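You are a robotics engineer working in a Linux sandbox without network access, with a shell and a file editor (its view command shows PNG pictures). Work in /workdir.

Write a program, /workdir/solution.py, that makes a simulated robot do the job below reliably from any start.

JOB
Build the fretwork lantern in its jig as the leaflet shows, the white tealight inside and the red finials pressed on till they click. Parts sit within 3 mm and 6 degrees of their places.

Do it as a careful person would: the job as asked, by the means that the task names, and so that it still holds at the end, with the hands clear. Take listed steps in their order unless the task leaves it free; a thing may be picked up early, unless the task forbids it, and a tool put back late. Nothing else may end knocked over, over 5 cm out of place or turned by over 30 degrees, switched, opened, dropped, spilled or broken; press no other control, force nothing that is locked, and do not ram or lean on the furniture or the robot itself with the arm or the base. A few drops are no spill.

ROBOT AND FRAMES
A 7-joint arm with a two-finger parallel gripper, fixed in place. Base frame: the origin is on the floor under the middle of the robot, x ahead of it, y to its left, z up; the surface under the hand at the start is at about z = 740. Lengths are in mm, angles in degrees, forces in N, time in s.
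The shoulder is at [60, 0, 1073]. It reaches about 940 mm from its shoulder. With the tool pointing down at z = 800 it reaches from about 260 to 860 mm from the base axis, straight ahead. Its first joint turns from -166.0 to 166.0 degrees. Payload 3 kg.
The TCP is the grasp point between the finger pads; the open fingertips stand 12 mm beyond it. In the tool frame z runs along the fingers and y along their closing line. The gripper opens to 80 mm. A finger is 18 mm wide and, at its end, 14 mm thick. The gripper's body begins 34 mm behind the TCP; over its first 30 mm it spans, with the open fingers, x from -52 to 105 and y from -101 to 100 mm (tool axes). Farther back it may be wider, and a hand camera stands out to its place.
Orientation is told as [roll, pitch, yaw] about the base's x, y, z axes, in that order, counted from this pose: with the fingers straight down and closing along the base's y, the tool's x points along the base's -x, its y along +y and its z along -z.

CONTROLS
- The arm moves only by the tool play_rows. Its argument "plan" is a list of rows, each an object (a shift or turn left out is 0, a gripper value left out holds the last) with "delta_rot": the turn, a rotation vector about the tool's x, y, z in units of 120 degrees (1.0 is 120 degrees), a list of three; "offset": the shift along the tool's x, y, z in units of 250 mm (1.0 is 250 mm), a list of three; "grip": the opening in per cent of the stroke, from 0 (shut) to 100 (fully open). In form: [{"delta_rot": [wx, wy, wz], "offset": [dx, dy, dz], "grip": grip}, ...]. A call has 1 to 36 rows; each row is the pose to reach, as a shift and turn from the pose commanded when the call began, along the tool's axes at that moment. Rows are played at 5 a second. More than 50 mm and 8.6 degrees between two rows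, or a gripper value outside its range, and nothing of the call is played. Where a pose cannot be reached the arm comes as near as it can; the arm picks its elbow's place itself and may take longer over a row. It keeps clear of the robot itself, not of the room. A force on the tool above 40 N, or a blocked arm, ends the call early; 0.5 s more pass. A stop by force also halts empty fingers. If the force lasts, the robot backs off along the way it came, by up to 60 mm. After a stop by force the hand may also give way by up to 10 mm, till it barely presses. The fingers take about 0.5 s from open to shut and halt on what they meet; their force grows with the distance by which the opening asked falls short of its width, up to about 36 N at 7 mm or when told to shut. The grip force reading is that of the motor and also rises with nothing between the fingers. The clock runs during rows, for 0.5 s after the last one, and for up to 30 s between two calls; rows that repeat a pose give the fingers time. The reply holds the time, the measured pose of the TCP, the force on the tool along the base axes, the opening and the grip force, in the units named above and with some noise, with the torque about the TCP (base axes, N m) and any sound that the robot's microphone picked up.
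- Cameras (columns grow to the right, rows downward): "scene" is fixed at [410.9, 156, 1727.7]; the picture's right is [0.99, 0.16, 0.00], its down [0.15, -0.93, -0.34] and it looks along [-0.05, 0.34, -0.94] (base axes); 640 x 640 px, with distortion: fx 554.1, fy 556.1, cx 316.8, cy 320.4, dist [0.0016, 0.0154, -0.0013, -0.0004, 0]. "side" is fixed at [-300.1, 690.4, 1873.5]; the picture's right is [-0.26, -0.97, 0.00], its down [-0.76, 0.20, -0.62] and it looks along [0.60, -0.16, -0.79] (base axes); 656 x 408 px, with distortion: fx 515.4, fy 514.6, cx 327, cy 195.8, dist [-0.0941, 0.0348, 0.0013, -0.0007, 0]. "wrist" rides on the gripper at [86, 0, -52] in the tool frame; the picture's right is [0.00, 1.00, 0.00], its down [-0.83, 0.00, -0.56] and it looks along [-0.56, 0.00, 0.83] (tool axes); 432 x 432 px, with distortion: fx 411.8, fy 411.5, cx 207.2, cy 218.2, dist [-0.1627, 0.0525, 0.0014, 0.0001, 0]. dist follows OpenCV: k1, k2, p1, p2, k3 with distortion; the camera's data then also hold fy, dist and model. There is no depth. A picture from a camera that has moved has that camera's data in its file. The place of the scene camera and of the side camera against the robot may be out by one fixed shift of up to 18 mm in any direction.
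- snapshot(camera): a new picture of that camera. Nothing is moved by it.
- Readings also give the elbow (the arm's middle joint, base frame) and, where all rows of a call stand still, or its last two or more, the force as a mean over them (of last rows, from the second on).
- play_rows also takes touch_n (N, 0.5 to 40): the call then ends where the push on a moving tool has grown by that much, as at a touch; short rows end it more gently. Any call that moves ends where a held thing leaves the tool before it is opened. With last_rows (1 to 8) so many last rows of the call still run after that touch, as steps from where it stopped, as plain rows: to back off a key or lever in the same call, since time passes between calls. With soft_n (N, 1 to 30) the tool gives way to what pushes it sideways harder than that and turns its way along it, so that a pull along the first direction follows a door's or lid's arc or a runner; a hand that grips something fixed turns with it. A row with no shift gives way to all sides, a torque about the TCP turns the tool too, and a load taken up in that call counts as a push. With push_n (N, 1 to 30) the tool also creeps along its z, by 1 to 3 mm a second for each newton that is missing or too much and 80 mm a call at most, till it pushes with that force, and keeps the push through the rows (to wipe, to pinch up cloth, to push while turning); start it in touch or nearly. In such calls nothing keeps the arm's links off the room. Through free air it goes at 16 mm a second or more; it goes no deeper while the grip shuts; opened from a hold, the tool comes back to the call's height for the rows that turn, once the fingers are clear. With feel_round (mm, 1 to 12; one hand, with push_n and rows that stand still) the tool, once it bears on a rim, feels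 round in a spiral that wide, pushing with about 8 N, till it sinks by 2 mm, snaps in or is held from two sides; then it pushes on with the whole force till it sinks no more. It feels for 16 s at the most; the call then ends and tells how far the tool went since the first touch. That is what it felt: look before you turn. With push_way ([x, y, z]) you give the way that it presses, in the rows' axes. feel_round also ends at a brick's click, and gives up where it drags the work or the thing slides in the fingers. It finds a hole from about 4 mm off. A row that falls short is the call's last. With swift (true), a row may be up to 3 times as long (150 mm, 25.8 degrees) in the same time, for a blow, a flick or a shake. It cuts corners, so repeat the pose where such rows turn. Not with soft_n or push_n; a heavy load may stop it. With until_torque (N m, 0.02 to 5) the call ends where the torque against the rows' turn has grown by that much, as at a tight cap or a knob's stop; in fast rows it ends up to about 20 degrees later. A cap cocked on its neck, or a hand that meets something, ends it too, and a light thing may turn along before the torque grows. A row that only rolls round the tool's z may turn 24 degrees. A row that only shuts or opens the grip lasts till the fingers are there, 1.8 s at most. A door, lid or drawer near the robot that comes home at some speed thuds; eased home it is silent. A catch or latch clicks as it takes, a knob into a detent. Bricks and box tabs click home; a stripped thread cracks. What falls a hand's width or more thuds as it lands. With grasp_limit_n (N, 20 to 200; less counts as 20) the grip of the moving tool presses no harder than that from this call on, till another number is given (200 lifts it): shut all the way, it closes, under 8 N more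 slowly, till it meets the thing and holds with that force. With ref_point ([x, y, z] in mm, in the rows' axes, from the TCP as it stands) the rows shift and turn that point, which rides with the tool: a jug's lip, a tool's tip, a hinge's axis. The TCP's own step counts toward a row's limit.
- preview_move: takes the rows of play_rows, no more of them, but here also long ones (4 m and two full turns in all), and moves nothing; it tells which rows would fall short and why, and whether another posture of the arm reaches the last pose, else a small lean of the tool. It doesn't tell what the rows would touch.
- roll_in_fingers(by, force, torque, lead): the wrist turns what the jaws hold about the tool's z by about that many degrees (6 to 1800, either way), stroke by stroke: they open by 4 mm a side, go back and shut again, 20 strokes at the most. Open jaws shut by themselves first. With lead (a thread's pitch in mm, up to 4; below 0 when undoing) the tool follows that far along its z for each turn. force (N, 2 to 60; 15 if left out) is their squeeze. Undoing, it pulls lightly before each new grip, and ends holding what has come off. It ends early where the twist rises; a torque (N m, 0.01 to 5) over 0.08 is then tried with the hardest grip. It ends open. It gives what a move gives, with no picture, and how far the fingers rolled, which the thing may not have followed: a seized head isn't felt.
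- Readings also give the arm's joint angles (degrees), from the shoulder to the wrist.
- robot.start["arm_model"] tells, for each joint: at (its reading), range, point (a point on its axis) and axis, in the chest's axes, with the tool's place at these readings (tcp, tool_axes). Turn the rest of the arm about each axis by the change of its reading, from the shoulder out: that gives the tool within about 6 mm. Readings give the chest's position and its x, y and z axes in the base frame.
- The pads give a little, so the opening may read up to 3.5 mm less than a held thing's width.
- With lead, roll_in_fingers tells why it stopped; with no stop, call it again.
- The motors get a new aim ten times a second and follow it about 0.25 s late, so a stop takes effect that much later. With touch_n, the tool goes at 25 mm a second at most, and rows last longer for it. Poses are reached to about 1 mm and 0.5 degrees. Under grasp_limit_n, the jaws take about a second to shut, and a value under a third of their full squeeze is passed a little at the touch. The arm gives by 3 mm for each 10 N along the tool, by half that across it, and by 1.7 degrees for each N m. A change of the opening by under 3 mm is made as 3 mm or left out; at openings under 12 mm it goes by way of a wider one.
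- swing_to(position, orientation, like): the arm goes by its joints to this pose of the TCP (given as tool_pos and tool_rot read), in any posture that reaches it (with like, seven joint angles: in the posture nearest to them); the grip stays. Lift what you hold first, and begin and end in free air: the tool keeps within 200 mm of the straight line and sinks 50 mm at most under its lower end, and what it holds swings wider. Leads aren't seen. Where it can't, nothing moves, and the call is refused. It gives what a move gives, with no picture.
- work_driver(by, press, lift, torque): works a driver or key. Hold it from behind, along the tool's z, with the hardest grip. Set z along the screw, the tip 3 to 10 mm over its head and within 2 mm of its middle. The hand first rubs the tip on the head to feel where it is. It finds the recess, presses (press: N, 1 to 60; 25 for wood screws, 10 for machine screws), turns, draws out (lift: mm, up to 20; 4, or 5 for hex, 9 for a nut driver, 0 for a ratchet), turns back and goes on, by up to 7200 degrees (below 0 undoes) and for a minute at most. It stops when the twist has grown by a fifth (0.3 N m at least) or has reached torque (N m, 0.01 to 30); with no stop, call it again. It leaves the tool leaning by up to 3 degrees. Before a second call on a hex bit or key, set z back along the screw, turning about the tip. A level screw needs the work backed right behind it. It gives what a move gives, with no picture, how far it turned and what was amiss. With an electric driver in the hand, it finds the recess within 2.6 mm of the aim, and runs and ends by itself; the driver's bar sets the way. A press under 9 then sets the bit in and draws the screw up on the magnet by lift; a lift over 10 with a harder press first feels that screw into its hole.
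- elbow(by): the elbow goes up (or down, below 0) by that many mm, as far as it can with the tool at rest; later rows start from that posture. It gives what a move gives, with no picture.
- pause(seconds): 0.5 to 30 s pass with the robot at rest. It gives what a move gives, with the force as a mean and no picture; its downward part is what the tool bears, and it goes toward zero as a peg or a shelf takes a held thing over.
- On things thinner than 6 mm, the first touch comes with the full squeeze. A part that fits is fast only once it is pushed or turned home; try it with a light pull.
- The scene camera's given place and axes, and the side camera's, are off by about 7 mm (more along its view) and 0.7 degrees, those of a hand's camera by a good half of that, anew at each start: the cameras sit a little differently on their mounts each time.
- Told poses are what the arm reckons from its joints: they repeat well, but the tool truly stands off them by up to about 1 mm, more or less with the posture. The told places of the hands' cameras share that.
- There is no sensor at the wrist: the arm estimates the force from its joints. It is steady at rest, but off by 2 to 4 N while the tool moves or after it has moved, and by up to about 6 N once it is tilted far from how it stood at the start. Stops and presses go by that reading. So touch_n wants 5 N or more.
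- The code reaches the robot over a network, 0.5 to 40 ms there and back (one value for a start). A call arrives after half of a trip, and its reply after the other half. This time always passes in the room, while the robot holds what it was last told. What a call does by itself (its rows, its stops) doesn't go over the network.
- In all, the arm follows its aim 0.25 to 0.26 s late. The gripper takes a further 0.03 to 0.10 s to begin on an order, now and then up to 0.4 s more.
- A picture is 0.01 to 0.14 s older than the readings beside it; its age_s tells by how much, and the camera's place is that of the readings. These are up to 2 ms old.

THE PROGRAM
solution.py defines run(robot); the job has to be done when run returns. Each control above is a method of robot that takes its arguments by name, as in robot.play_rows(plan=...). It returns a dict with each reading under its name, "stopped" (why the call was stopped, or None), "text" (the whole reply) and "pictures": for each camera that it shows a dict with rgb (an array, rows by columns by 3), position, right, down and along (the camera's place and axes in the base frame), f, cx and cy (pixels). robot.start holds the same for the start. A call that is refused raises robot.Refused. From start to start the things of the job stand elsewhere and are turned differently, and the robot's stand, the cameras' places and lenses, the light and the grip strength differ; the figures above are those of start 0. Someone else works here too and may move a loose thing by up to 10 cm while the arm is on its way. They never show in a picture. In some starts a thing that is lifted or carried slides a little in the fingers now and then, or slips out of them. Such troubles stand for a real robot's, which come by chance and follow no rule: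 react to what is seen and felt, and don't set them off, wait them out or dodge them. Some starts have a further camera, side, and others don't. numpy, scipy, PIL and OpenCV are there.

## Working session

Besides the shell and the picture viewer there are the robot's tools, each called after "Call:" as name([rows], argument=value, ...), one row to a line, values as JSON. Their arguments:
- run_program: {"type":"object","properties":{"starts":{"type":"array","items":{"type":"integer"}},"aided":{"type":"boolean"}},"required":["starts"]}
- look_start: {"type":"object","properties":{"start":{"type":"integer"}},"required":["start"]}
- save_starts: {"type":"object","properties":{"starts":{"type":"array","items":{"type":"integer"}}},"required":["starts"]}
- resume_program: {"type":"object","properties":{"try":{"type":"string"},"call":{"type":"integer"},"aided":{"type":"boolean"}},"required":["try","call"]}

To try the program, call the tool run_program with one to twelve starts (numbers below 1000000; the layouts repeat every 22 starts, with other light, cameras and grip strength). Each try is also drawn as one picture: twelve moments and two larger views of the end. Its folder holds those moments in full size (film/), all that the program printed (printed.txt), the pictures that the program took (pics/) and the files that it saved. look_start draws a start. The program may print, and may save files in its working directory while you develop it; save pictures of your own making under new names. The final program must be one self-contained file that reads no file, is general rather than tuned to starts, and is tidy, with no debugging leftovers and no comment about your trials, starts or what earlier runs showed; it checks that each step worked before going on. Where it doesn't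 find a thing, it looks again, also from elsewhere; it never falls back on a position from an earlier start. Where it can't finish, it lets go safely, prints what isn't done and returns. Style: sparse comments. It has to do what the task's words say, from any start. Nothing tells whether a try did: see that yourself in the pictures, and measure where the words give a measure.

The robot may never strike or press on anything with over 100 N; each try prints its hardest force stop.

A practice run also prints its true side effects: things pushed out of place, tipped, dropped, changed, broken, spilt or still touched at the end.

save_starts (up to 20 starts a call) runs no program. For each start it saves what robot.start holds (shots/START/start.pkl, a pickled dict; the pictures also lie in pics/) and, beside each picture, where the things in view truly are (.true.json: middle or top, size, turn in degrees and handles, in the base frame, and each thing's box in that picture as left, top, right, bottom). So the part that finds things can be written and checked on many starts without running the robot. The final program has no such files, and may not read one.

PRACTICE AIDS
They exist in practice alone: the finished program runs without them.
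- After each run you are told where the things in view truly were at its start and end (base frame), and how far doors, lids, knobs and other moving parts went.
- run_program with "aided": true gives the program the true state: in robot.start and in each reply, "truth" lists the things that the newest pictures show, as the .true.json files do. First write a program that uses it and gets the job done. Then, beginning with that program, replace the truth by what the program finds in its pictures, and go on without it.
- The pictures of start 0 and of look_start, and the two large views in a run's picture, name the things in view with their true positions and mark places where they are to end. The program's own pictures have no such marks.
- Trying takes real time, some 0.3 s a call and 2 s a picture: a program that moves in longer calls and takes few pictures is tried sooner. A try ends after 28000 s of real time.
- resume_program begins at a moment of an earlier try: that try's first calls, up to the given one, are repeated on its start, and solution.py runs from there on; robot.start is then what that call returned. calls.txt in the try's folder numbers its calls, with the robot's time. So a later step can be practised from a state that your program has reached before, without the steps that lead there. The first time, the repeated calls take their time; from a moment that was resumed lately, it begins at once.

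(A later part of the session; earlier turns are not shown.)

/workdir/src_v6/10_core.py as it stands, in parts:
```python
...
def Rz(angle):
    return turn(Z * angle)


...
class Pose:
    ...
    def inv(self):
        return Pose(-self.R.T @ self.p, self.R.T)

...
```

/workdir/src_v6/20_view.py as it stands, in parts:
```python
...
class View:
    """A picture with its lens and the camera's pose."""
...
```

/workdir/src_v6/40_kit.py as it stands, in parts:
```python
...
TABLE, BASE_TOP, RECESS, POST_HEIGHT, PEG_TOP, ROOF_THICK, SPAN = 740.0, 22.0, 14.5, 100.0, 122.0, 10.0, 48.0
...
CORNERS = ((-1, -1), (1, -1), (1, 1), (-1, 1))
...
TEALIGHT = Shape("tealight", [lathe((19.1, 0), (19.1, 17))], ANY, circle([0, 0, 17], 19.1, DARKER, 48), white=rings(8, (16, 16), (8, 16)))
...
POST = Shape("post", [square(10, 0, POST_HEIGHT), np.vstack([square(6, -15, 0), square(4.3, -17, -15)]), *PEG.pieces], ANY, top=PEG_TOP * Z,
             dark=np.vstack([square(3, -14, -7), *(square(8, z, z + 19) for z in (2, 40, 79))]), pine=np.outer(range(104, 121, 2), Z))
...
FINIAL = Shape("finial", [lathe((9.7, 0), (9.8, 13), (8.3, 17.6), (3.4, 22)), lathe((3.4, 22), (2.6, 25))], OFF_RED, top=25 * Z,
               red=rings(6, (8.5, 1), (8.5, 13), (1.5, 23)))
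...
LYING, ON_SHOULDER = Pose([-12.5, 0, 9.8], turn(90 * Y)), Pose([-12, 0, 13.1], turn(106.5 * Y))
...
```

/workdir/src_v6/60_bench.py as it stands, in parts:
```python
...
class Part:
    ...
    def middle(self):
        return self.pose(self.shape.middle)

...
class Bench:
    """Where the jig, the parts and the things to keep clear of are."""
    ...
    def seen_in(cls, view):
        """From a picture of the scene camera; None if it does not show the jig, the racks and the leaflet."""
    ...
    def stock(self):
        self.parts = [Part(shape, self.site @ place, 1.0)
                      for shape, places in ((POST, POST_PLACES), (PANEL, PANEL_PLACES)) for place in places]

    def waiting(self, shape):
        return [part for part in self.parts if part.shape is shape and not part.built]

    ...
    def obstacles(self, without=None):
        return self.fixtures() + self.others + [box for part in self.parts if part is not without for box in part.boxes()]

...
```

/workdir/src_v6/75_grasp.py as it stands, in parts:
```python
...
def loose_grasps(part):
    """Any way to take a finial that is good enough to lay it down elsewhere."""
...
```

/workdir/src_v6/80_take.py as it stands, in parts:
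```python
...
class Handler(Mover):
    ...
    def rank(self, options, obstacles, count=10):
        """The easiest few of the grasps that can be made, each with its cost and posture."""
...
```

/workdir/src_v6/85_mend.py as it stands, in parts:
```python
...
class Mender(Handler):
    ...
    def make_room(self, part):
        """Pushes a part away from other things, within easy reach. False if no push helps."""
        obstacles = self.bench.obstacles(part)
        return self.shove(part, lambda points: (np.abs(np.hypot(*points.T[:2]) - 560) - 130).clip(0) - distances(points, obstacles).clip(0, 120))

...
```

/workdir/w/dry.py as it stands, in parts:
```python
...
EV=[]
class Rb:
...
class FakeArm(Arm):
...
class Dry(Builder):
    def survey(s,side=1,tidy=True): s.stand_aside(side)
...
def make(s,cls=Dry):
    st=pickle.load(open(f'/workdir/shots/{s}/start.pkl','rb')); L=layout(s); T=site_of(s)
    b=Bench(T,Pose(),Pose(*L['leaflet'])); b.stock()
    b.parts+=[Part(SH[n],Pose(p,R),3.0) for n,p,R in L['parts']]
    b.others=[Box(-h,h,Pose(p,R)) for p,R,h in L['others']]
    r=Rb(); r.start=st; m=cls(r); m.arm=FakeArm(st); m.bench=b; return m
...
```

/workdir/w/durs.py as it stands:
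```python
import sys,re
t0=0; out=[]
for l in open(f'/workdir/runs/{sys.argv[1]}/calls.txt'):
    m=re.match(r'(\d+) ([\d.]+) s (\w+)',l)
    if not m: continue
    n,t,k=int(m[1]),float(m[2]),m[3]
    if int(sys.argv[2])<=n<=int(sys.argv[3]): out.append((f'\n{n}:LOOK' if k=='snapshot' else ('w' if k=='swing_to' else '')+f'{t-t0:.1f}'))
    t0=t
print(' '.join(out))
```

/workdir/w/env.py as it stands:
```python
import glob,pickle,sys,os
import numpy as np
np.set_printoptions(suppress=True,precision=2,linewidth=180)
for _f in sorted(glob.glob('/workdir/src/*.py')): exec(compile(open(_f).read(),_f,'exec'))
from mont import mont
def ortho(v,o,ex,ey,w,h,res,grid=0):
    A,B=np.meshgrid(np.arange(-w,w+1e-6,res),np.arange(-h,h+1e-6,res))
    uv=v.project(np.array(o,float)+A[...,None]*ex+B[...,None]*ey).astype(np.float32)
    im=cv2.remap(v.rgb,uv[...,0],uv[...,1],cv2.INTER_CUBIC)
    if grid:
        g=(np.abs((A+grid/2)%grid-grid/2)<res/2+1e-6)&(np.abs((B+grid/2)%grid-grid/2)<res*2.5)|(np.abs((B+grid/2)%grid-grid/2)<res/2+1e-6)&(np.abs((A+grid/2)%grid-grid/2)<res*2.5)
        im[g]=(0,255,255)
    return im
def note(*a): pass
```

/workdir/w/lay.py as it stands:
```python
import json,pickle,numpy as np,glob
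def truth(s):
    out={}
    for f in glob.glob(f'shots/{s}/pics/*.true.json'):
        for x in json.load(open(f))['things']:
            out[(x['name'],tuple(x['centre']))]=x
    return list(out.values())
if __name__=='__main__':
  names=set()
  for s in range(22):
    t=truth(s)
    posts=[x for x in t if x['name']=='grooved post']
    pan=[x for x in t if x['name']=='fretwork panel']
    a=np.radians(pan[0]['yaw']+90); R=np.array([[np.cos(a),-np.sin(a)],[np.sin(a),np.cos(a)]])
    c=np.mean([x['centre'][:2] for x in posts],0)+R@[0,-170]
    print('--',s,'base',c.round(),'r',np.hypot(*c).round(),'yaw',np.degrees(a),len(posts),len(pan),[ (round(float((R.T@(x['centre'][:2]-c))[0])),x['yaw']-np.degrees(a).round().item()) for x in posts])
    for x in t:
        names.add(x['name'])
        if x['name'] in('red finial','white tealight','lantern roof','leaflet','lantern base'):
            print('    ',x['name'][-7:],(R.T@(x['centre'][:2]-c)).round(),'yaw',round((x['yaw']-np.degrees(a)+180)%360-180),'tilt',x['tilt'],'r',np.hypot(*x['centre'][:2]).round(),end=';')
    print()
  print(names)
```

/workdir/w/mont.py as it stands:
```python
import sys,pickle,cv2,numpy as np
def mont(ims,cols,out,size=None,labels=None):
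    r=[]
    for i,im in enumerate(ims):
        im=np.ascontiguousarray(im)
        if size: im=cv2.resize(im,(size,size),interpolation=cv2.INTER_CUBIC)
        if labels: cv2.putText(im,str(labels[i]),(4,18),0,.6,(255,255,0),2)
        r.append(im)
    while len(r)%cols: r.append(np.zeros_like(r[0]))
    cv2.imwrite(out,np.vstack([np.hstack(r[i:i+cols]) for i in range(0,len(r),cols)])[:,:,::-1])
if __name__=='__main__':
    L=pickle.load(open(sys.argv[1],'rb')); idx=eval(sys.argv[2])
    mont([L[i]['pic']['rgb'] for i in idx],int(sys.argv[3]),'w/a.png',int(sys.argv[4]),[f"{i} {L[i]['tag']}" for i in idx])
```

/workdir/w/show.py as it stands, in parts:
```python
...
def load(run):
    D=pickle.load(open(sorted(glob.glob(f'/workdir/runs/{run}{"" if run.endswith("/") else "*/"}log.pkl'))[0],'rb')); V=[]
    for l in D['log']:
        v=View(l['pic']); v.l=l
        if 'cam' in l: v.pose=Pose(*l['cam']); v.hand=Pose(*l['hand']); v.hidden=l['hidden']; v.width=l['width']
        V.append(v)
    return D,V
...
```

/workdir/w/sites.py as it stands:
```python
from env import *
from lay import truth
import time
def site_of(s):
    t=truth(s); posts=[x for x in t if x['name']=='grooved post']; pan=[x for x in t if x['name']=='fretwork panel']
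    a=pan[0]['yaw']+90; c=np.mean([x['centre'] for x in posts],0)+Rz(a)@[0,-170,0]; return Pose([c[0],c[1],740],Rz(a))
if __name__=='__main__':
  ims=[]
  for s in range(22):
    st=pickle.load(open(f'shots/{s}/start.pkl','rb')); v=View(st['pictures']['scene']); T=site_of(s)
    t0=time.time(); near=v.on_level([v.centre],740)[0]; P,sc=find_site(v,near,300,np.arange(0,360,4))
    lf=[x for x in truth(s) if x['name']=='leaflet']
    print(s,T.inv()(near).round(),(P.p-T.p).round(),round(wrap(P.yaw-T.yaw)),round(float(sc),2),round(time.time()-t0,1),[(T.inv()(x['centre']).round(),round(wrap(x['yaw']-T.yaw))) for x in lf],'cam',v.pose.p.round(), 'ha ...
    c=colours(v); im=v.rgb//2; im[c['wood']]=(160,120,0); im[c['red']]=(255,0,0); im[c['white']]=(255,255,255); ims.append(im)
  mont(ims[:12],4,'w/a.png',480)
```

View /workdir/w/m.png

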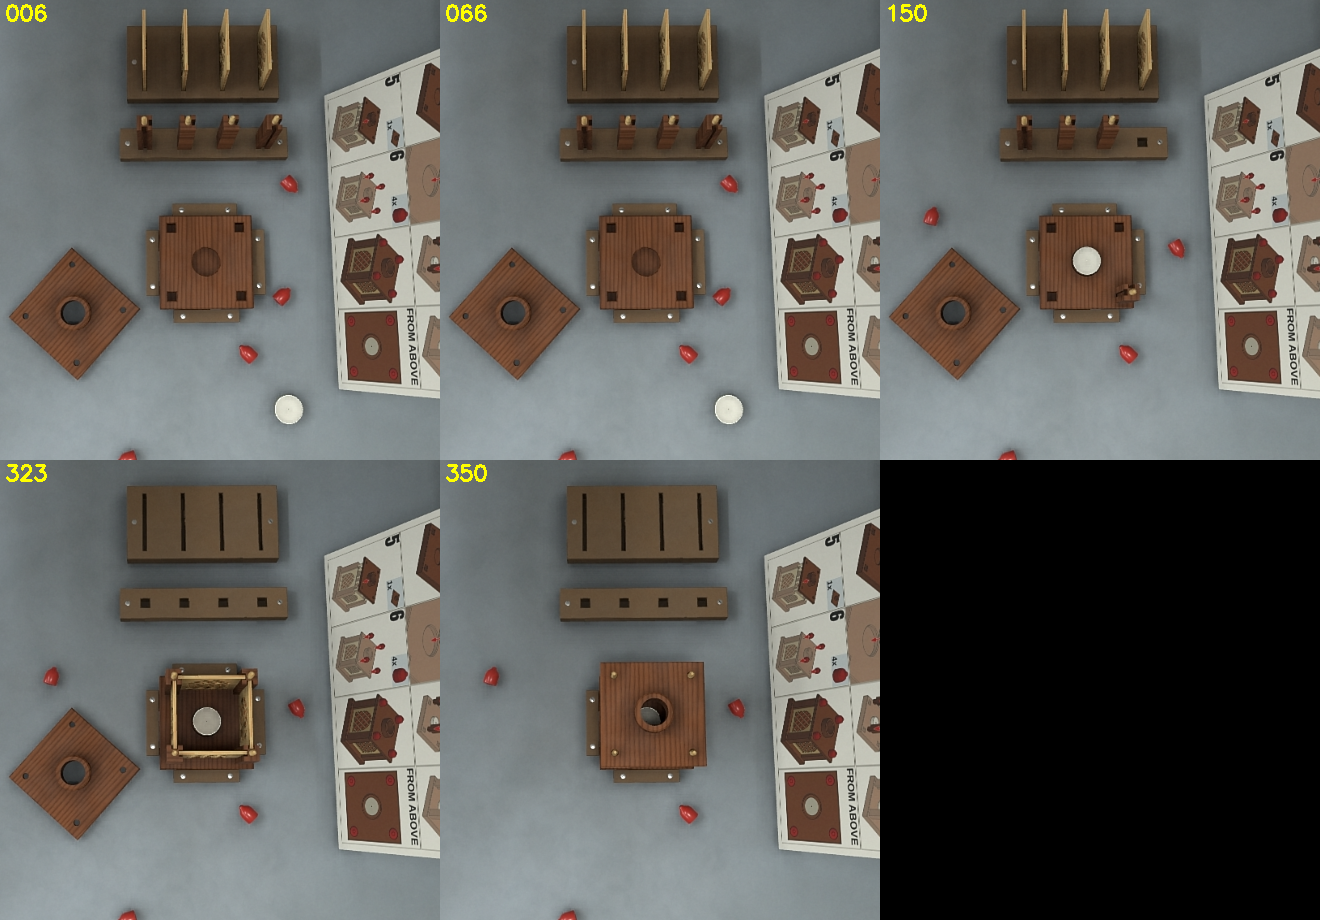

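View /workdir/w/m2.png

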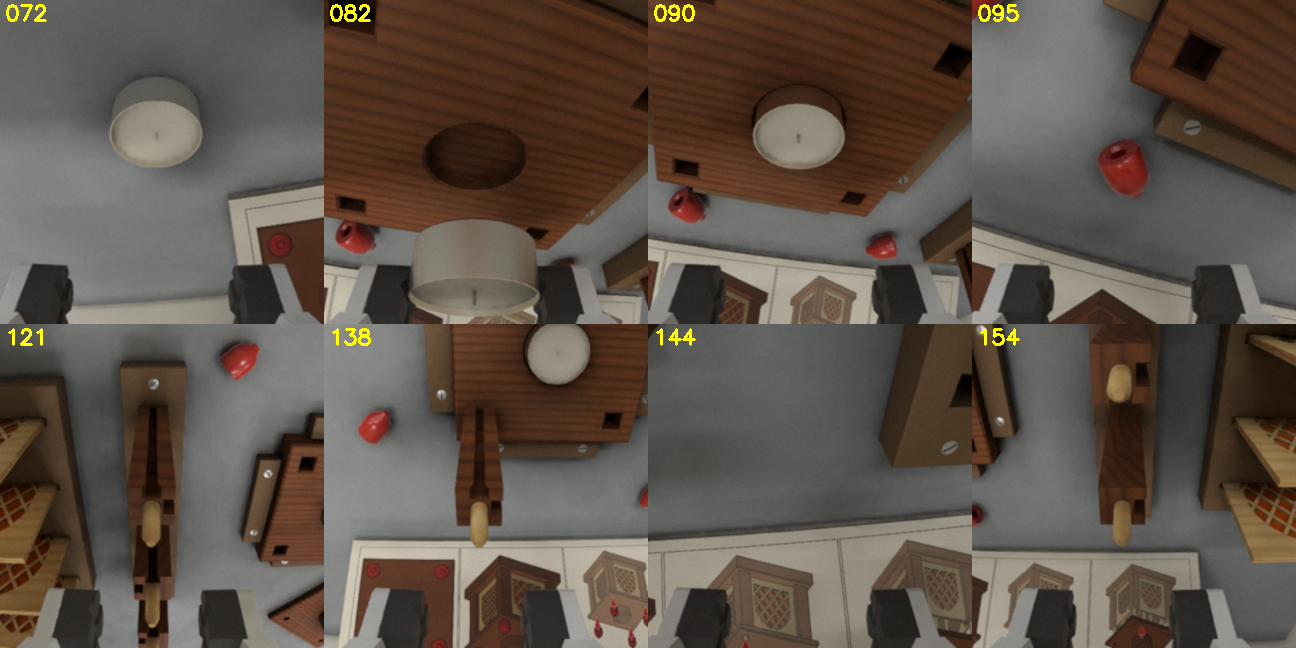

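```bash
cd /workdir && cat w/dry.py; echo ------; cat w/hard.py; echo ------; cat dev/debug.py; echo -----; cat w/sub.py; cat w/sum.sh
```

```text
from env import *
from sites import site_of
from lay import truth
import time
EV=[]
class Rb:
    class Refused(Exception): pass
class FakeArm(Arm):
    def __init__(s,st):
        s.chain=Chain(st); s.q=np.array(st['joint angles']); p,R=s.chain.forward(s.q)[:2]; s.pose=s.aim=Pose(p[0],R[0]); s.width=80; s.stopped=None; s.reply={'heard':'snap','tool_rot':0}; s.expect=None
    def move(s,*path,grip=None,**o):
        for g in path:
            q,sp=s.chain.inverse([g],s.q)
            if np.linalg.norm(s.chain.forward(q)[0][0]-g.p)>1.5: EV.append('UNREACH')
            s.q=q[0]; s.pose=s.aim=g
        if grip is not None: s.width=grip
        return True
    def settle(s,*a): pass
    def swing(s,like): s.q=like; p,R=s.chain.forward(like)[:2]; s.pose=s.aim=Pose(p[0],R[0]); return True
    def grip(s,o,limit=0): s.width=max(o,s.expect) if o==0 and s.expect else o; return s.width
    def look(s): return None
class Dry(Builder):
    def survey(s,side=1,tidy=True): s.stand_aside(side)
    def spot(s,part,view): part.slack=0.5
    def check_hold(s): pass
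    def in_place(s,part): return True
    def read_grooves(s,p): p.pose=p.pose@Pose(R=Rz(90*np.random.randint(4)))
    def choose(s,part,*a):
        r=Builder.choose(s,part,*a)
        if r: s.arm.expect=r[0].width; s.last=r[0]
        return r
    def lower(s,goal,depth,tip): s.arm.move(goal); return 0
    def lay_aside(s,part):
        xy=s.bench.site.inv()(part.middle); r=Builder.lay_aside(s,part)
        n=sum(p.built for p in s.bench.parts)
        EV.append(f"[{n}{part.shape.name[:2]}({xy[0]:.0f},{xy[1]:.0f})"+(f" c{s.last.cost:.0f}]" if r else " NO]")); return r
    def push(s,part,start,q,shift):
        s.arm.expect=None; Builder.push(s,part,start,q,shift); b=s.bench; n=np.linalg.norm(shift)
        if abs(n%20-8)<1e-3:
            EV.append(f"push{b.site.inv()(part.middle).round()[:2]}by{(b.site.R.T@shift).round()[:2]}"); part.pose=part.pose+(shift-8*unit(shift))
            if part.shape is PANEL:
                flat=Pose([*part.middle[:2],b.table+2],Rz(heading(part.pose.R[:,2]))@turn(90*Y)@Rz(90))@Pose(-PANEL.middle)
                if clearance(carried(PANEL.boxes,*as_arrays([flat])),b.obstacles(part))[0]>0: part.pose=flat
        else:
            way=unit(shift); foot=(start.p+shift+94*way)*vec(1,1,0)+b.table*Z
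            yaw=heading(way)+90*np.round((heading(part.pose.R[:,2])-heading(way))/90); R=Rz(yaw)@turn(90*Y)@Rz(90)
            L=99.5 if abs(R[:,2]@way)>0.5 else 85; skew=abs(wrap(part.pose.yaw-yaw,90))
            s.arm.pose=s.arm.aim=start+shift-0 if 0 else Pose(start.p+shift-(L-80)*way,start.R)
            part.pose=Pose(foot-way*L/2+2*Z,R)@Pose(-PANEL.middle); s.up=(part,foot,way,L); EV.append(f'wall{b.site.inv()(foot).round()[:2]}skew{skew:.0f}')
    def recover(s):
        if getattr(s,'up',None) and s.arm.pose.p[2]>s.bench.table+60:
            part,foot,way,L=s.up; R=turn(90*np.cross(Z,way))@part.pose.R
            part.pose=min(alike(PANEL,Pose(foot-3*way+L/2*Z,R)@Pose(-PANEL.middle)),key=lambda p:p.R[2,0]); EV.append(f'RAISED{R[2,2]:.0f}')
        s.up=None; s.let_go(); s.busy=None
    def find_again(s,*a): pass
    def find(s,shape): return s.bench.waiting(shape)[::1 if shape in LOOSE else -1]
    def press(s,part,f): s.arm.expect=None; Builder.press(s,part,f); return 0
    def build_in(s,part,*a):
        r=Builder.build_in(s,part,*a)
        if not r and part.shape is not FINIAL: EV.append('NOWAY '+part.shape.name)
        return r
_C={}
def layout(s):
    f=f'/workdir/w/cache/lay{s}.pkl'
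    if os.path.exists(f): return pickle.load(open(f,'rb'))
    st=pickle.load(open(f'/workdir/shots/{s}/start.pkl','rb')); T=site_of(s)
    run=sorted(glob.glob(f'/workdir/runs/*_start{s}/log.pkl')); b=None
    for r in run[::-1]:
        try: D=pickle.load(open(r,'rb'))
        except Exception: continue
        if not isinstance(D,dict): continue
        sc=[l for l in D['log'] if l.get('scene')]
        if sc and sc[0]['clock']<30:
            v=View(sc[0]['pic']); b=Bench.seen_in(v); break
    if b is None: v=View(st['pictures']['scene']); b=Bench.seen_in(v)
    b.site=b.base=T; b.stock(); b.survey(v)
    out=dict(leaflet=(b.leaflet.p,b.leaflet.R),parts=[(p.shape.name,p.pose.p,p.pose.R) for p in b.parts[8:]],others=[(o.pose.p,o.pose.R,o.half) for o in b.others])
    os.makedirs('/workdir/w/cache',exist_ok=True); pickle.dump(out,open(f,'wb')); return out
SH={s.name:s for s in (TEALIGHT,POST,PANEL,ROOF,FINIAL)}
def make(s,cls=Dry):
    st=pickle.load(open(f'/workdir/shots/{s}/start.pkl','rb')); L=layout(s); T=site_of(s)
    b=Bench(T,Pose(),Pose(*L['leaflet'])); b.stock()
    b.parts+=[Part(SH[n],Pose(p,R),3.0) for n,p,R in L['parts']]
    b.others=[Box(-h,h,Pose(p,R)) for p,R,h in L['others']]
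    r=Rb(); r.start=st; m=cls(r); m.arm=FakeArm(st); m.bench=b; return m
def go(m,upto=5):
    EV.clear()
    try:
        for f in (m.set_tealight,m.set_posts,m.set_panels,m.set_roof,m.set_finials)[:upto]: f()
    except Trouble as e: EV.append('TROUBLE '+str(e))
if __name__=='__main__':
  for s in eval(sys.argv[1]):
    m=make(s); t0=time.time(); n=len(m.bench.parts); go(m)
    print(s,n,len(m.bench.others),sum(p.built for p in m.bench.parts),' '.join(EV),round(time.time()-t0),flush=True)
------
from hunt import *
import dry, time
def setup(run,k):
    b,shape,views,t,i=hunts(run)[k]
    for v in views: b.weigh(v,shape)
    share,pose=track_down(views[:4],shape,b.site,[]); share,pose=track_down(views,shape,b.site,[pose])
    s=int(run.split('start')[1].strip('/'))%22
    m=dry.make(s); m.bench=b; pose=min(alike(shape,right_way_up(views,pose) if shape is PANEL else pose),key=lambda p:p.R[2,0]); part=Part(shape,pose,1.0,True); b.parts.append(part)
    return m,part,views
def why(m,part):
    G=any_grasps(part,m.bench.table); obs=m.bench.obstacles(part); print(len(G),'grasps')
    if not G: return
    p,R=as_arrays([g.pose for g in G]); T=table_top(m.bench.table)
    tips=clearance(fingers(p,R,[g.opening for g in G]),obs); body=clearance(carried(BODY,p,R),obs+[T])
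    q,spare=m.arm.chain.inverse([g.pose for g in G]); wr=clearance(links(m.arm.chain,q),obs+[T])
    ok=np.array([tips>0.8,body>2.5,spare>4,wr>5]); print(ok.sum(1),'both',ok[:2].all(0).sum(),'all',ok.all(0).sum())
    for i in np.argsort(-np.minimum(tips-0.8,body-2.5))[:6]: print(m.bench.site.inv()(p[i]).round(),(m.bench.site.R.T@R[i])[:,2].round(2),(m.bench.site.R.T@R[i])[:,0].round(2),tips[i].round(1),body[i].round(1),spare[i].round(),wr[i].round())
def cached(run,k):
    f=f'/workdir/w/cache/stray_{run[:-1]}_{k}.pkl'
    if not os.path.exists(f):
        m,part,views=setup(run,k); pickle.dump((part.pose.p,part.pose.R),open(f,'wb')); return m,part
    b,shape,views,t,i=hunts(run)[k]; m=dry.make(int(run.split('start')[1].strip('/'))%22); m.bench=b
    part=Part(shape,Pose(*pickle.load(open(f,'rb'))),1.0,True); b.parts.append(part); return m,part
if __name__=='__main__':
    for run,k in eval(sys.argv[1]):
        m,part=cached(run,k); print(run,k,part.shape.name,m.bench.site.inv()(part.middle).round(),(m.bench.site.R.T@part.pose.R)[:,2].round(2))
        if len(sys.argv)>2: why(m,part)
        t0=time.time(); dry.go(m,{POST:2,PANEL:3}.get(part.shape,5)); print('   ',part.built,' '.join(e for e in dry.EV if 'NO]' not in e),round(time.time()-t0))
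------


# ---- dev only
import pickle, time, traceback, sys, resource
np.set_printoptions(suppress=True, precision=2, linewidth=220)
LOG = []; B = [None]; T0 = time.time(); OUT = open('notes.txt', 'w')
def say(*a):
    print(*a, file=OUT, flush=True)
def _truth(part, near):
    t = [x for x in (LAST[0] or []) if part.shape.name in x['name']]
    return min(t, key=lambda x: np.linalg.norm(np.array(x['centre']) - near), default=None)
LAST = [None]
def rel(a, b):
    d = a.inv() @ b
    return np.r_[d.p, turn_of(d.R)]
def note(what, part=None, *a):
    b = B[0]; arm = b.arm
    if what == 'trace': return say(traceback.format_exc())
    if what == 'look':
        arm.look(); t = _truth(part, arm.pose.p) if part else None
        if t: say(f"{arm.reply['clock']:6.1f} #{len(LOG)-1} look {part.shape.name} w {arm.width}", arm.pose.inv()(t['centre']).round(1), t['tilt'])
        return
    s = f"{arm.reply['clock']:6.1f} #{len(LOG)-1} {what} {part.shape.name if part else ''}"
    if LOG: LOG[-1].setdefault('notes', []).append((what, part.shape.name if part else None, [(x.p, x.R) if isinstance(x, Pose) else x for x in a if not isinstance(x, Grasp)], (part.pose.p, part.pose.R) if part else None))
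    if what == 'spot':
        t = _truth(part, a[1](part.shape.middle))
        say(s, f'{a[0]:.2f}', 'moved', a[1].p - part.pose.p, np.round(part.pose.gap(a[1])[1], 1), 'site', b.bench.site.inv()(a[1].p), ('true', np.array(t['centre']) - a[1](part.shape.middle)) if t else '')
    elif what == 'hold':
        if a[0]: say(s, 'SLID', a[0])
    elif what == 'check':
        say(s, f'{a[0]:.2f}', a[2])
    elif what == 'grip':
        say(s, a[0], 'F', arm.reply['grasp_force'], arm.force, 'err', rel(a[1].pose, arm.pose), 'rot', np.round(arm.reply['tool_rot']), 'q', arm.q.round())
    else:
        say(s, *a, 'z', round(arm.pose.p[2], 1), 'F', arm.force, 'STOP' if arm.stopped else '')
_look, _over, _read = Arm.look, Arm.overview, Arm.read
def look(self):
    rep = self.robot.snapshot(camera='wrist'); LAST[0] = rep.get('truth')
    class R: snapshot = staticmethod(lambda camera: rep)
    robot, self.robot = self.robot, R
    try: v = _look(self)
    finally: self.robot = robot
    b = B[0]
    LOG.append(dict(pic=rep['pictures']['wrist'], truth=rep.get('truth'), cam=(v.pose.p, v.pose.R), hand=(v.hand.p, v.hand.R), told=(v.told.p, v.told.R), joints=v.joints, width=self.width, hidden=v.hidden.copy(),
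                    held=b.held.shape.name if b.held else None, hold=(b.hold.p, b.hold.R) if b.held else None, clock=self.reply['clock']))
    return v
def overview(self, camera='scene'):
    rep = self.robot.snapshot(camera=camera); LAST[0] = rep.get('truth')
    LOG.append(dict(pic=rep['pictures'][camera], truth=rep.get('truth'), scene=True, clock=self.reply['clock']))
    return View(rep['pictures'][camera])
KEYS = {'heard', 'mean force', "joints allow a turn about the tool's z of", 'stopped', 'text', 'clock', 'tool_pos', 'tool_rot', 'contact_force', 'wrist_torque', 'width', 'grasp_force', 'joint angles', 'elbow', 'chest position', 'chest axes', 'pictures', 'arm_model', 'truth', 'taken', 'stops so far'}
def read(self, reply):
    _read(self, reply)
    extra = {k: v for k, v in reply.items() if k not in KEYS and not k.startswith('stopped in')}
    if extra or reply.get('heard') or (self.stopped and 'as much as was asked' not in str(self.stopped)): say(f"{reply['clock']:6.1f}    >>", str(self.stopped)[:90], extra, reply.get('heard'), 'z', round(self.pose.p[2], 1), 'F', self.force, 'w', self.width)
Arm.look, Arm.overview, Arm.read = look, overview, read
_init, _cal = Mover.__init__, Mover.calibrate
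def init(self, robot):
    B[0] = self; _init(self, robot)
def calibrate(self):
    _cal(self); say('mount', rel(MOUNT, self.arm.mount), 'je', self.arm.joint_error, 'site', self.bench.site.p, round(self.bench.site.yaw, 2), 'base', rel(self.bench.site, self.bench.base))
Mover.__init__, Mover.calibrate = init, calibrate
_run = run
def run(robot):
    try: _run(robot)
    except Exception: say(traceback.format_exc()); print(traceback.format_exc()[-600:])
    b = B[0]
    print('clock', b.arm.reply['clock'], 'real', round(time.time() - T0), 'MB', resource.getrusage(0).ru_maxrss // 1000)
    pickle.dump(dict(log=LOG, site=(b.bench.site.p, b.bench.site.R) if b.bench else None, base=(b.bench.base.p, b.bench.base.R) if b.bench else None), open('log.pkl', 'wb'))
_look_for = Builder.look_for
def look_for(self, shape, near, overview):
    n0 = len(LOG)
    for t in LAST[0] or []:
        if shape.name in t['name'] and all(np.linalg.norm(p.middle - t['centre']) > 8 for p in self.bench.parts): say('   true', t['name'], self.bench.site.inv()(t['centre']).round(), t['tilt'], round(wrap(t['yaw'] - self.bench.site.yaw)))
    b = self.bench
    LOG[-1].setdefault('hunts', []).append(dict(shape=shape.name, near=near, first=n0, eye=(b.eye.p, b.eye.R), leaflet=(b.leaflet.p, b.leaflet.R), others=[(o.pose.p, o.pose.R, o.half) for o in b.others],
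        parts=[(p.shape.name, p.pose.p, p.pose.R, p.slack, p.built) for p in b.parts]))
    h = LOG[-1]['hunts'][-1]
    found = _look_for(self, shape, near, overview); pose = found and found.pose
    h['last'] = len(LOG)
    if pose:
        t = _truth(Part(shape, pose, 0), pose(shape.middle))
        if t: say('   FOUND err', np.array(t['centre']) - pose(shape.middle), 'tilt', t['tilt'], round(np.degrees(np.arccos(pose.R[2, 2])), 1))
    return found
Builder.look_for = look_for
-----
def sub(f,a,b):
    f='/workdir/src/'+f if '/' not in f else f
    s=open(f).read(); assert s.count(a)==1,(f,s.count(a),a); open(f,'w').write(s.replace(a,b))
def between(f,a,b,new):
    f='/workdir/src/'+f if '/' not in f else f
    s=open(f).read(); i=s.index(a); j=s.index(b,i) if b else len(s); open(f,'w').write(s[:i]+new+s[j:])
#!/bin/bash
# summary of a batch
for d in /workdir/runs/$1_start*; do echo "== $(basename $d) $(grep -c ' check ' $d/notes.txt) checks, end $(tail -1 $d/notes.txt | cut -c1-7)"; grep -h "DROP\|MISHAP\|TROUBLE\|   true\|Traceback\|Error\| push \|at wall\|REFUSED" $d/notes.txt | grep -v "dropped (dev)" | sed 's/ z [0-9.]* F .*//; s/; the commanded pose.*//; s/  */ /g' | cut -c1-90 | tr '\n' '|' | cut -c1-${2:-700}; echo; done
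```

```bash
cd /workdir && grep -n "note(" src/*.py | cut -c1-170; ls dev w shots | tr '\n' ' '; tail -3 runs/033_start91/calls.txt; awk '{print NF}' runs/033_start91/calls.txt | sort | uniq -c
```

```text
src/30_arm.py:71:            note("REFUSED", None, self.q, posture, sys.exc_info()[1])
src/60_bench.py:98:    note("tracked", None, -np.sort(-score)[:3], np.array([share for share, _ in fits]))
src/60_bench.py:125:        note("bench", None, match, share, agreed)
src/75_grasp.py:107:    note("slip", None, slides[upright.argmax()], upright.max(), upright[np.abs(slides) < 1.2].max(), np.max(scores, 1))
src/80_take.py:32:        note("spot", part, share, pose)
src/80_take.py:94:        note("grip", part, width, grasp)
src/80_take.py:99:        note("look", part)
src/80_take.py:101:        note("look", part)
src/80_take.py:120:            note("hold", self.held, slide, self.hold)
src/80_take.py:129:        note("lowered", self.held, arm.pose.p - goal.p)
src/80_take.py:171:        note("let go", self.held)
src/80_take.py:189:            note("press", part, clicked, arm.pose.p - seated)
src/80_take.py:200:        note("check", part, share, pose, pose.p - part.pose.p)
src/80_take.py:210:        note("look", part)
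src/80_take.py:212:        note("look", part)
src/85_mend.py:42:            note("looked for", None, shape.name, share, pose and bench.site.inv()(pose(shape.middle)), pose and (bench.site.R.T @ pose.R)[:, 2])
src/85_mend.py:74:        note("grooves", post, odd)
src/85_mend.py:121:        note("push", part, self.bench.site.inv()(start.p), self.bench.site.R.T @ shift, np.round(arm.reply["tool_rot"]))
src/85_mend.py:188:        note("at wall", part, length, wrap(part.pose.yaw - wall.yaw, 90))
src/90_job.py:68:                note("shut in", part, bench.site.inv()(part.middle))
src/90_job.py:103:                note("MISHAP", None, str(mishap))
src/90_job.py:104:                note("look", self.held)
src/90_job.py:118:        note("trace")
dev: debug.py drop.py e1.py e2.py e3.py e4.py e5.py e6.py e7.py e8.py e9.py f1.py f2.py lib0.py p1.py p2.py p3.py p4.py res.py  shots: 0 1 10 11 12 13 14 15 16 17 18 19 2 20 21 3 4 5 6 7 8 9  w: a.png all.txt b.png ba.py ba2.py cache cam.py conf.py d1.npy dry.py durs.py env.py far.py fing.py geo.py geo2.py h3.py h4.py hard.py hold.py hold2.py hold3.py hunt.py hunt2.py kin.py lay.py log.pkl m.png m0.png m1.png m2.png m3.png meas.py mkres.py mont.py ov.py rep.py show.py sites.py slides.py slips.py strays.py sub.py sum.sh t.py t1.py t2.py t3.py white.py why.py 460 622.5 s play_rows
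461 624.9 s swing_to
462 625.8 s play_rows
    462 4
```

```bash
cd /workdir && python3 w/durs.py 033_start91 60 462 | cut -c1-200
```

```text
w3.3 w1.8 0.9 1.2 
64:LOOK 1.3 3.1 0.7 1.7 1.1 1.0 w2.4 1.1 
73:LOOK 0.8 1.9 0.7 1.5 0.7 1.1 1.4 
81:LOOK w2.6 0.9 1.0 
85:LOOK w2.8 1.0 1.1 
89:LOOK 1.9 3.1 0.8 0.7 0.7 0.7 1.2 1.5 1.4 1.3 w2.8 0.9 
102:LOOK w4.5 0.9 1.6 
106:LOOK 1.9 3.1 1.1 1.1 0.8 w1.9 1.7 0.7 1.5 2.1 0.9 1.3 1.3 w1.8 w1.7 0.9 1.1 
124:LOOK 1.0 3.2 1.1 1.1 w5.3 0.9 0.8 1.9 0.7 1.5 0.9 1.1 1.5 1.4 
139:LOOK w2.8 1.7 0.9 
143:LOOK 1.0 3.2 0.7 1.1 1.1 w1.7 0.9 0.8 1.9 1.5 0.9 1.1 0.9 1.3 
158:LOOK w2.6 1.7 0.9 
162:LOOK 1.0 3.2 0.7 0.7 1.1 1.1 w4.7 0.9 0.7 1.9 0.7 0.7 0.8 0.7 1.5 0.9 1.1 1.1 1.4 
182:LOOK w2.2 0.9 0.9 
186:LOOK 1.0 3.2 1.1 1.1 w1.2 0.9 0.8 1.9 1.5 0.9 1.3 1.1 1.3 
200:LOOK w2.8 0.9 1.1 
204:LOOK 1.0 3.1 1.1 1.1 1.5 w1.7 w1.7 0.9 0.7 1.9 1.5 4.2 1.1 1.7 1.3 
220:LOOK 1.0 w2.2 0.9 1.1 
225:LOOK 1.1 3.1 0.7 1.1 1.2 1.4 w1.4 0.9 0.7 2.0 0.7 1.5 4.1 1.1 1.1 1.3 
242:LOOK 0.9 w1.6 0.9 1.2 
247:LOOK 1.0 3.2 0.7 1.1 1.1 1.5 w1.7 0.9 0.7 1.9 0.7 1.5 4.2 1.1 1.1 1.3 
264:LOOK 0.9 w2.2 1.7 1.1 
269:LOOK 1.1 3.1 0.7 1.1 1.2 1.4 w2.3 0.9 0.7 1.9 0.7 1.5 4.2 1.1 0.9 1.3 
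286:LOOK w2.5 0.9 
289:LOOK w3.6 w1.9 0.9 1.8 
294:LOOK 1.4 6.1 0.7 1.1 1.1 1.4 w1.5 0.9 0.7 2.0 0.7 0.7 1.5 1.1 1.1 1.1 1.5 
312:LOOK w2.7 0.9 
315:LOOK w3.1 w2.0 1.1 0.9 
320:LOOK 1.7 3.1 1.1 1.1 1.2 w4.7 0.9 
328:LOOK 0.8 1.9 0.7 1.7 0.8 0.9 1.3 1.1 w2.0 0.9 6.0 0.7 0.9 
342:LOOK w2.7 0.9 1.1 
346:LOOK 1.9 3.1 1.1 1.1 1.5 w3.2 0.9 
354:LOOK 0.8 1.9 0.7 1.7 0.8 1.1 1.3 1.1 0.8 w2.0 1.0 6.5 0.9 0.9 
369:LOOK w3.2 0.9 2.1 
373:LOOK 1.6 3.1 0.8 1.1 1.1 1.2 w3.0 w3.0 1.1 0.8 w2.1 w2.1 1.5 
387:LOOK 0.8 1.9 0.7 0.8 1.7 0.7 0.9 1.3 1.1 1.3 w2.7 1.3 6.6 0.7 1.0 
403:LOOK w3.6 1.3 1.1 
407:LOOK 2.2 w1.7 w1.6 1.1 1.0 
413:LOOK 1.9 3.1 0.7 0.7 0.7 1.2 1.1 1.2 w1.5 1.3 1.5 1.7 1.2 1.3 1.1 w1.8 w1.9 1.1 1.1 
433:LOOK 1.8 3.1 0.7 1.1 1.1 2.5 w2.5 w2.5 1.7 
443:LOOK 0.8 1.9 0.7 1.7 0.7 1.1 1.3 1.2 1.6 w2.1 w2.0 1.8 6.0 0.7 0.9 
459:LOOK 1.4 w2.4 0.9
```

```bash
cd /workdir && cat > w/t4.py <<'E'
from dry import *
import dry
def case(nposts):
    m=make(85%22); b=m.bench
    fin=min(b.waiting(FINIAL),key=lambda p:np.linalg.norm(p.middle[:2]-(488,699)))
    return m,b,fin
for nposts in (0,1,2,4):
  for yaw in (73,):
    m,b,fin=case(nposts)
    b.parts=[p for p in b.parts if p.shape is not TEALIGHT]
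    for k,post in zip((1,0,2,3)[:nposts],b.waiting(POST)[::-1]):
        i,j=CORNERS[k]; post.pose=b.base@Pose([i*SPAN,j*SPAN,BASE_TOP]); post.built=True
    v=View.__new__(View)
    for off in range(0,360,90):
        fin.pose=Pose([558,639,740],Rz(yaw+off))@LYING
        EV.clear(); r=m.rank(loose_grasps(fin),b.obstacles(fin))
        old=fin.pose
        ok=m.make_room(fin); fin.pose=old
        print(nposts,off,b.site.inv()(fin.middle).round(),'leaf',b.leaflet.p.round(),round(b.leaflet.yaw),[round(c) for c,*_ in r[:3]],ok,EV)
E
cd w && python3 t4.py
```

```text
Traceback (most recent call last):
  File "/workdir/w/t4.py", line 9, in <module>
    m,b,fin=case(nposts)
            ~~~~^^^^^^^^
  File "/workdir/w/t4.py", line 4, in case
    m=make(85%22); b=m.bench
  File "/workdir/w/dry.py", line 81, in make
    st=pickle.load(open(f'/workdir/shots/{s}/start.pkl','rb')); L=layout(s); T=site_of(s)
                                                                               ~~~~~~~^^^
  File "/workdir/w/sites.py", line 6, in site_of
    a=pan[0]['yaw']+90; c=np.mean([x['centre'] for x in posts],0)+Rz(a)@[0,-170,0]; return Pose([c[0],c[1],740],Rz(a))
      ~~~^^^
IndexError: list index out of range
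```

```bash
cd /workdir && ls runs/033_start91/pics | grep png | sed -n 17,26p | tr '\n' ' '; python3 - <<'E'
import cv2,glob,numpy as np
fs=sorted(glob.glob('runs/033_start91/pics/*.png'))
fs=[f for f in fs if 58<=int(f.split('/')[-1][:3])<=110][:8]
ims=[]
for f in fs:
    im=cv2.resize(cv2.imread(f),(324,324))
    cv2.putText(im,f.split('/')[-1][:9],(5,20),0,0.7,(0,255,255),2); ims.append(im)
ims+=[np.zeros_like(ims[0])]*(8-len(ims))
cv2.imwrite('w/m2.png',np.vstack([np.hstack(ims[:4]),np.hstack(ims[4:])]))
E
```

```text
067_wrist.png 070_scene.png 076_wrist.png 087_wrist.png 096_wrist.png 101_wrist.png 106_wrist.png 121_scene.png 126_wrist.png 147_wrist.png 
```

View /workdir/w/m2.png

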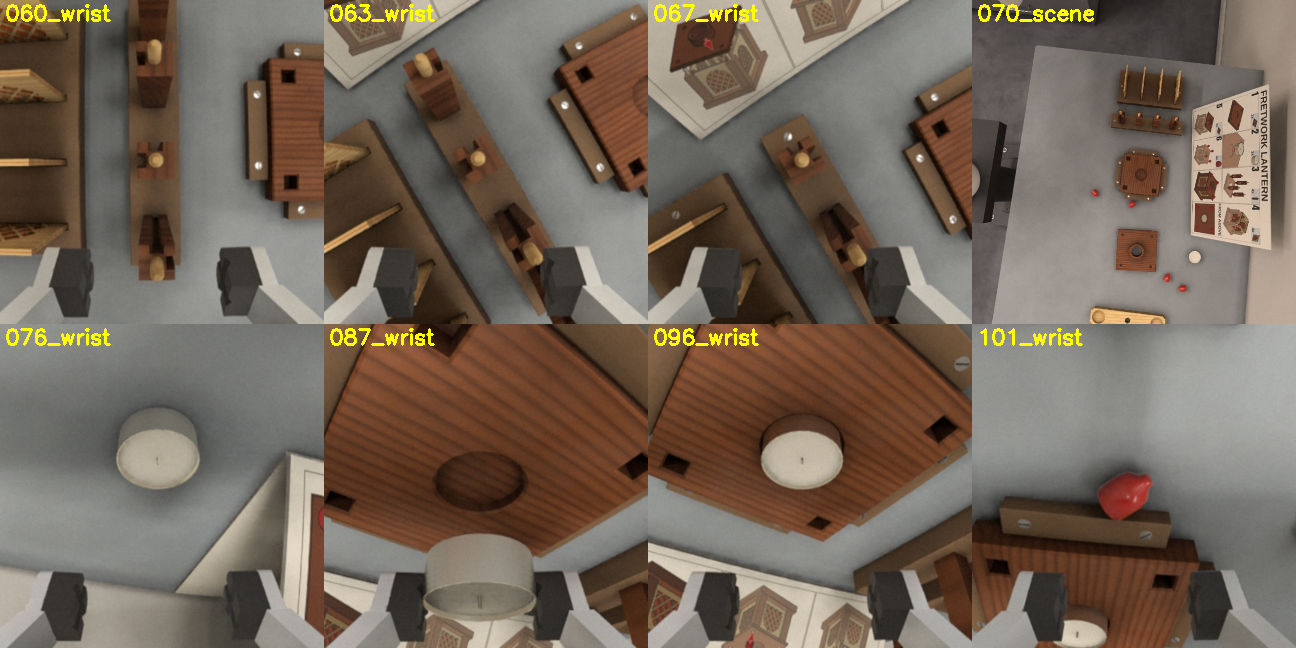

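```bash
cd /workdir && python3 - <<'E'
import cv2,glob,numpy as np
ims=[]
for f in ['101_wrist','106_wrist','121_scene','126_wrist']:
    im=cv2.imread(f'runs/033_start91/pics/{f}.png')
    if 'scene' in f: im=im[200:440,200:440]
    im=cv2.resize(im,(400,400))
    cv2.putText(im,f,(5,20),0,0.7,(0,255,255),2); ims.append(im)
cv2.imwrite('w/m2.png',np.hstack(ims))
E
cat w/sites.py w/env.py; cat runs/033_start91/pics/106_wrist.json | head -c 900
```

```text
from env import *
from lay import truth
import time
def site_of(s):
    t=truth(s); posts=[x for x in t if x['name']=='grooved post']; pan=[x for x in t if x['name']=='fretwork panel']
    a=pan[0]['yaw']+90; c=np.mean([x['centre'] for x in posts],0)+Rz(a)@[0,-170,0]; return Pose([c[0],c[1],740],Rz(a))
if __name__=='__main__':
  ims=[]
  for s in range(22):
    st=pickle.load(open(f'shots/{s}/start.pkl','rb')); v=View(st['pictures']['scene']); T=site_of(s)
    t0=time.time(); near=v.on_level([v.centre],740)[0]; P,sc=find_site(v,near,300,np.arange(0,360,4))
    lf=[x for x in truth(s) if x['name']=='leaflet']
    print(s,T.inv()(near).round(),(P.p-T.p).round(),round(wrap(P.yaw-T.yaw)),round(float(sc),2),round(time.time()-t0,1),[(T.inv()(x['centre']).round(),round(wrap(x['yaw']-T.yaw))) for x in lf],'cam',v.pose.p.round(), 'hand',np.round(st['tool_pos']))
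    c=colours(v); im=v.rgb//2; im[c['wood']]=(160,120,0); im[c['red']]=(255,0,0); im[c['white']]=(255,255,255); ims.append(im)
  mont(ims[:12],4,'w/a.png',480)
import glob,pickle,sys,os
import numpy as np
np.set_printoptions(suppress=True,precision=2,linewidth=180)
for _f in sorted(glob.glob('/workdir/src/*.py')): exec(compile(open(_f).read(),_f,'exec'))
from mont import mont
def ortho(v,o,ex,ey,w,h,res,grid=0):
    A,B=np.meshgrid(np.arange(-w,w+1e-6,res),np.arange(-h,h+1e-6,res))
    uv=v.project(np.array(o,float)+A[...,None]*ex+B[...,None]*ey).astype(np.float32)
    im=cv2.remap(v.rgb,uv[...,0],uv[...,1],cv2.INTER_CUBIC)
    if grid:
        g=(np.abs((A+grid/2)%grid-grid/2)<res/2+1e-6)&(np.abs((B+grid/2)%grid-grid/2)<res*2.5)|(np.abs((B+grid/2)%grid-grid/2)<res/2+1e-6)&(np.abs((A+grid/2)%grid-grid/2)<res*2.5)
        im[g]=(0,255,255)
    return im
def note(*a): pass
{"position": [599.6, -84.4, 870.0], "right": [-0.9107, 0.4131, -0.003], "down": [0.3397, 0.7528, 0.5639], "along": [0.2352, 0.5125, -0.8259], "f": 411.8, "cx": 207.2, "cy": 218.2, "fy": 411.5, "dist": [-0.1627, 0.0525, 0.0014, 0.0001, 0], "model": "radial", "age_s": 0.116}
```

View /workdir/w/m2.png

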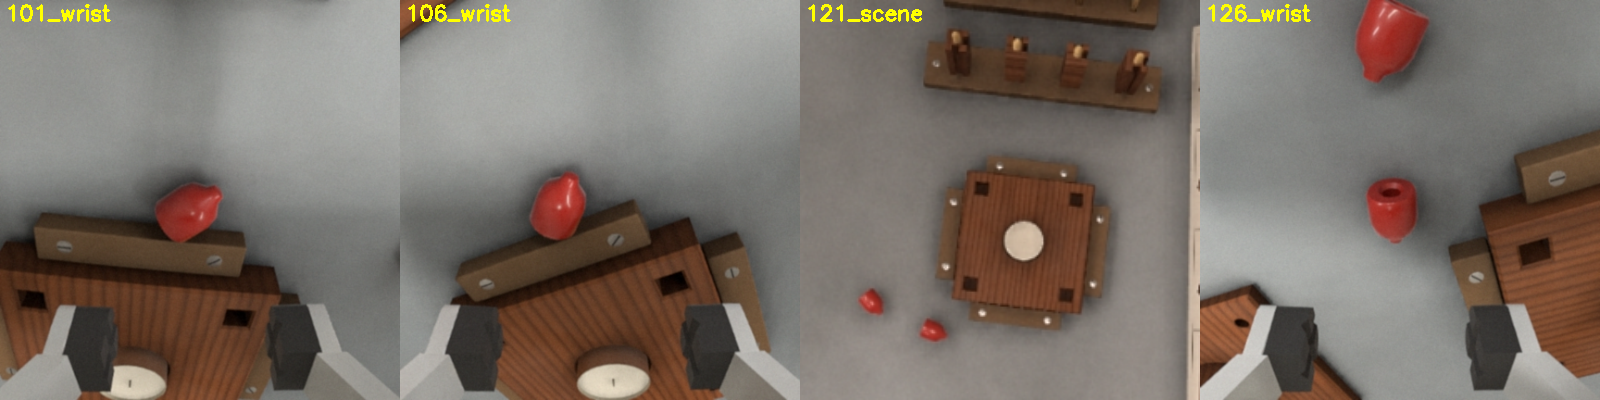

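```bash
cd /workdir && cat > w/t4.py <<'E'
from dry import *
import dry, json
def pic(f):
    d=json.load(open(f+'.json')); d['rgb']=cv2.imread(f+'.png')[...,::-1].copy(); return d
def from_run(run,name,site,layout):
    st=pickle.load(open(f'/workdir/shots/{layout}/start.pkl','rb'))
    v=View(pic(f'/workdir/runs/{run}/pics/{name}')); b=Bench.seen_in(v); b.site=b.base=site; b.stock(); b.survey(v)
    r=Rb(); r.start=st; m=Dry(r); m.arm=FakeArm(st); m.bench=b; return m
def case85():
    m=from_run('033_start85','006_scene',Pose([478,534,740],Rz(45)),19); b=m.bench
    fin=min(b.waiting(FINIAL),key=lambda p:np.linalg.norm(p.middle[:2]-(488,699)))
    other=min(b.waiting(FINIAL),key=lambda p:np.linalg.norm(p.middle[:2]-(587,577))); other.pose=b.site@Pose([-175,40,0])@LYING
    return m,b,fin
if __name__=='__main__':
  for nposts in (0,1,2,4):
    m,b,fin=case85()
    b.parts=[p for p in b.parts if p.shape is not TEALIGHT]
    for k,post in zip((1,0,2,3)[:nposts],b.waiting(POST)[::-1]):
        i,j=CORNERS[k]; post.pose=b.base@Pose([i*SPAN,j*SPAN,BASE_TOP]); post.built=True
    for yaw in (-15,75,165,255):
        fin.pose=Pose([558,639,740],Rz(yaw))@LYING
        EV.clear(); r=m.rank(loose_grasps(fin),b.obstacles(fin))
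        old=fin.pose
        ok=m.make_room(fin); fin.pose=old
        print(nposts,yaw,b.site.inv()(fin.middle).round(),'leaf',b.leaflet.p.round(),round(b.leaflet.yaw),[round(c) for c,*_ in r[:3]],ok,EV)
E
cd w && python3 t4.py
```

```text
0 -15 [130.  19.  10.] leaf [183.  34.  -0.] 0 [16, 17, 23] True ['push[130.  19.]by[-44.  76.]']
0 75 [130.  17.  10.] leaf [183.  34.  -0.] 0 [8, 9, 12] True ['push[130.  17.]by[-44.  76.]']
0 165 [132.  16.  10.] leaf [183.  34.  -0.] 0 [16, 18, 21] True ['push[132.  16.]by[-44.  76.]']
0 255 [132.  18.  10.] leaf [183.  34.  -0.] 0 [10, 12, 12] True ['push[132.  18.]by[-44.  76.]']
1 -15 [130.  19.  10.] leaf [183.  34.  -0.] 0 [37, 42] False []
1 75 [130.  17.  10.] leaf [183.  34.  -0.] 0 [27, 29] False []
1 165 [132.  16.  10.] leaf [183.  34.  -0.] 0 [38, 42] False []
1 255 [132.  18.  10.] leaf [183.  34.  -0.] 0 [31] False []
2 -15 [130.  19.  10.] leaf [183.  34.  -0.] 0 [37, 42] False []
2 75 [130.  17.  10.] leaf [183.  34.  -0.] 0 [27, 29] False []
2 165 [132.  16.  10.] leaf [183.  34.  -0.] 0 [38, 42] False []
2 255 [132.  18.  10.] leaf [183.  34.  -0.] 0 [31] False []
4 -15 [130.  19.  10.] leaf [183.  34.  -0.] 0 [] False []
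4 75 [130.  17.  10.] leaf [183.  34.  -0.] 0 [] False []
4 165 [132.  16.  10.] leaf [183.  34.  -0.] 0 [] False []
4 255 [132.  18.  10.] leaf [183.  34.  -0.] 0 [] False []
```

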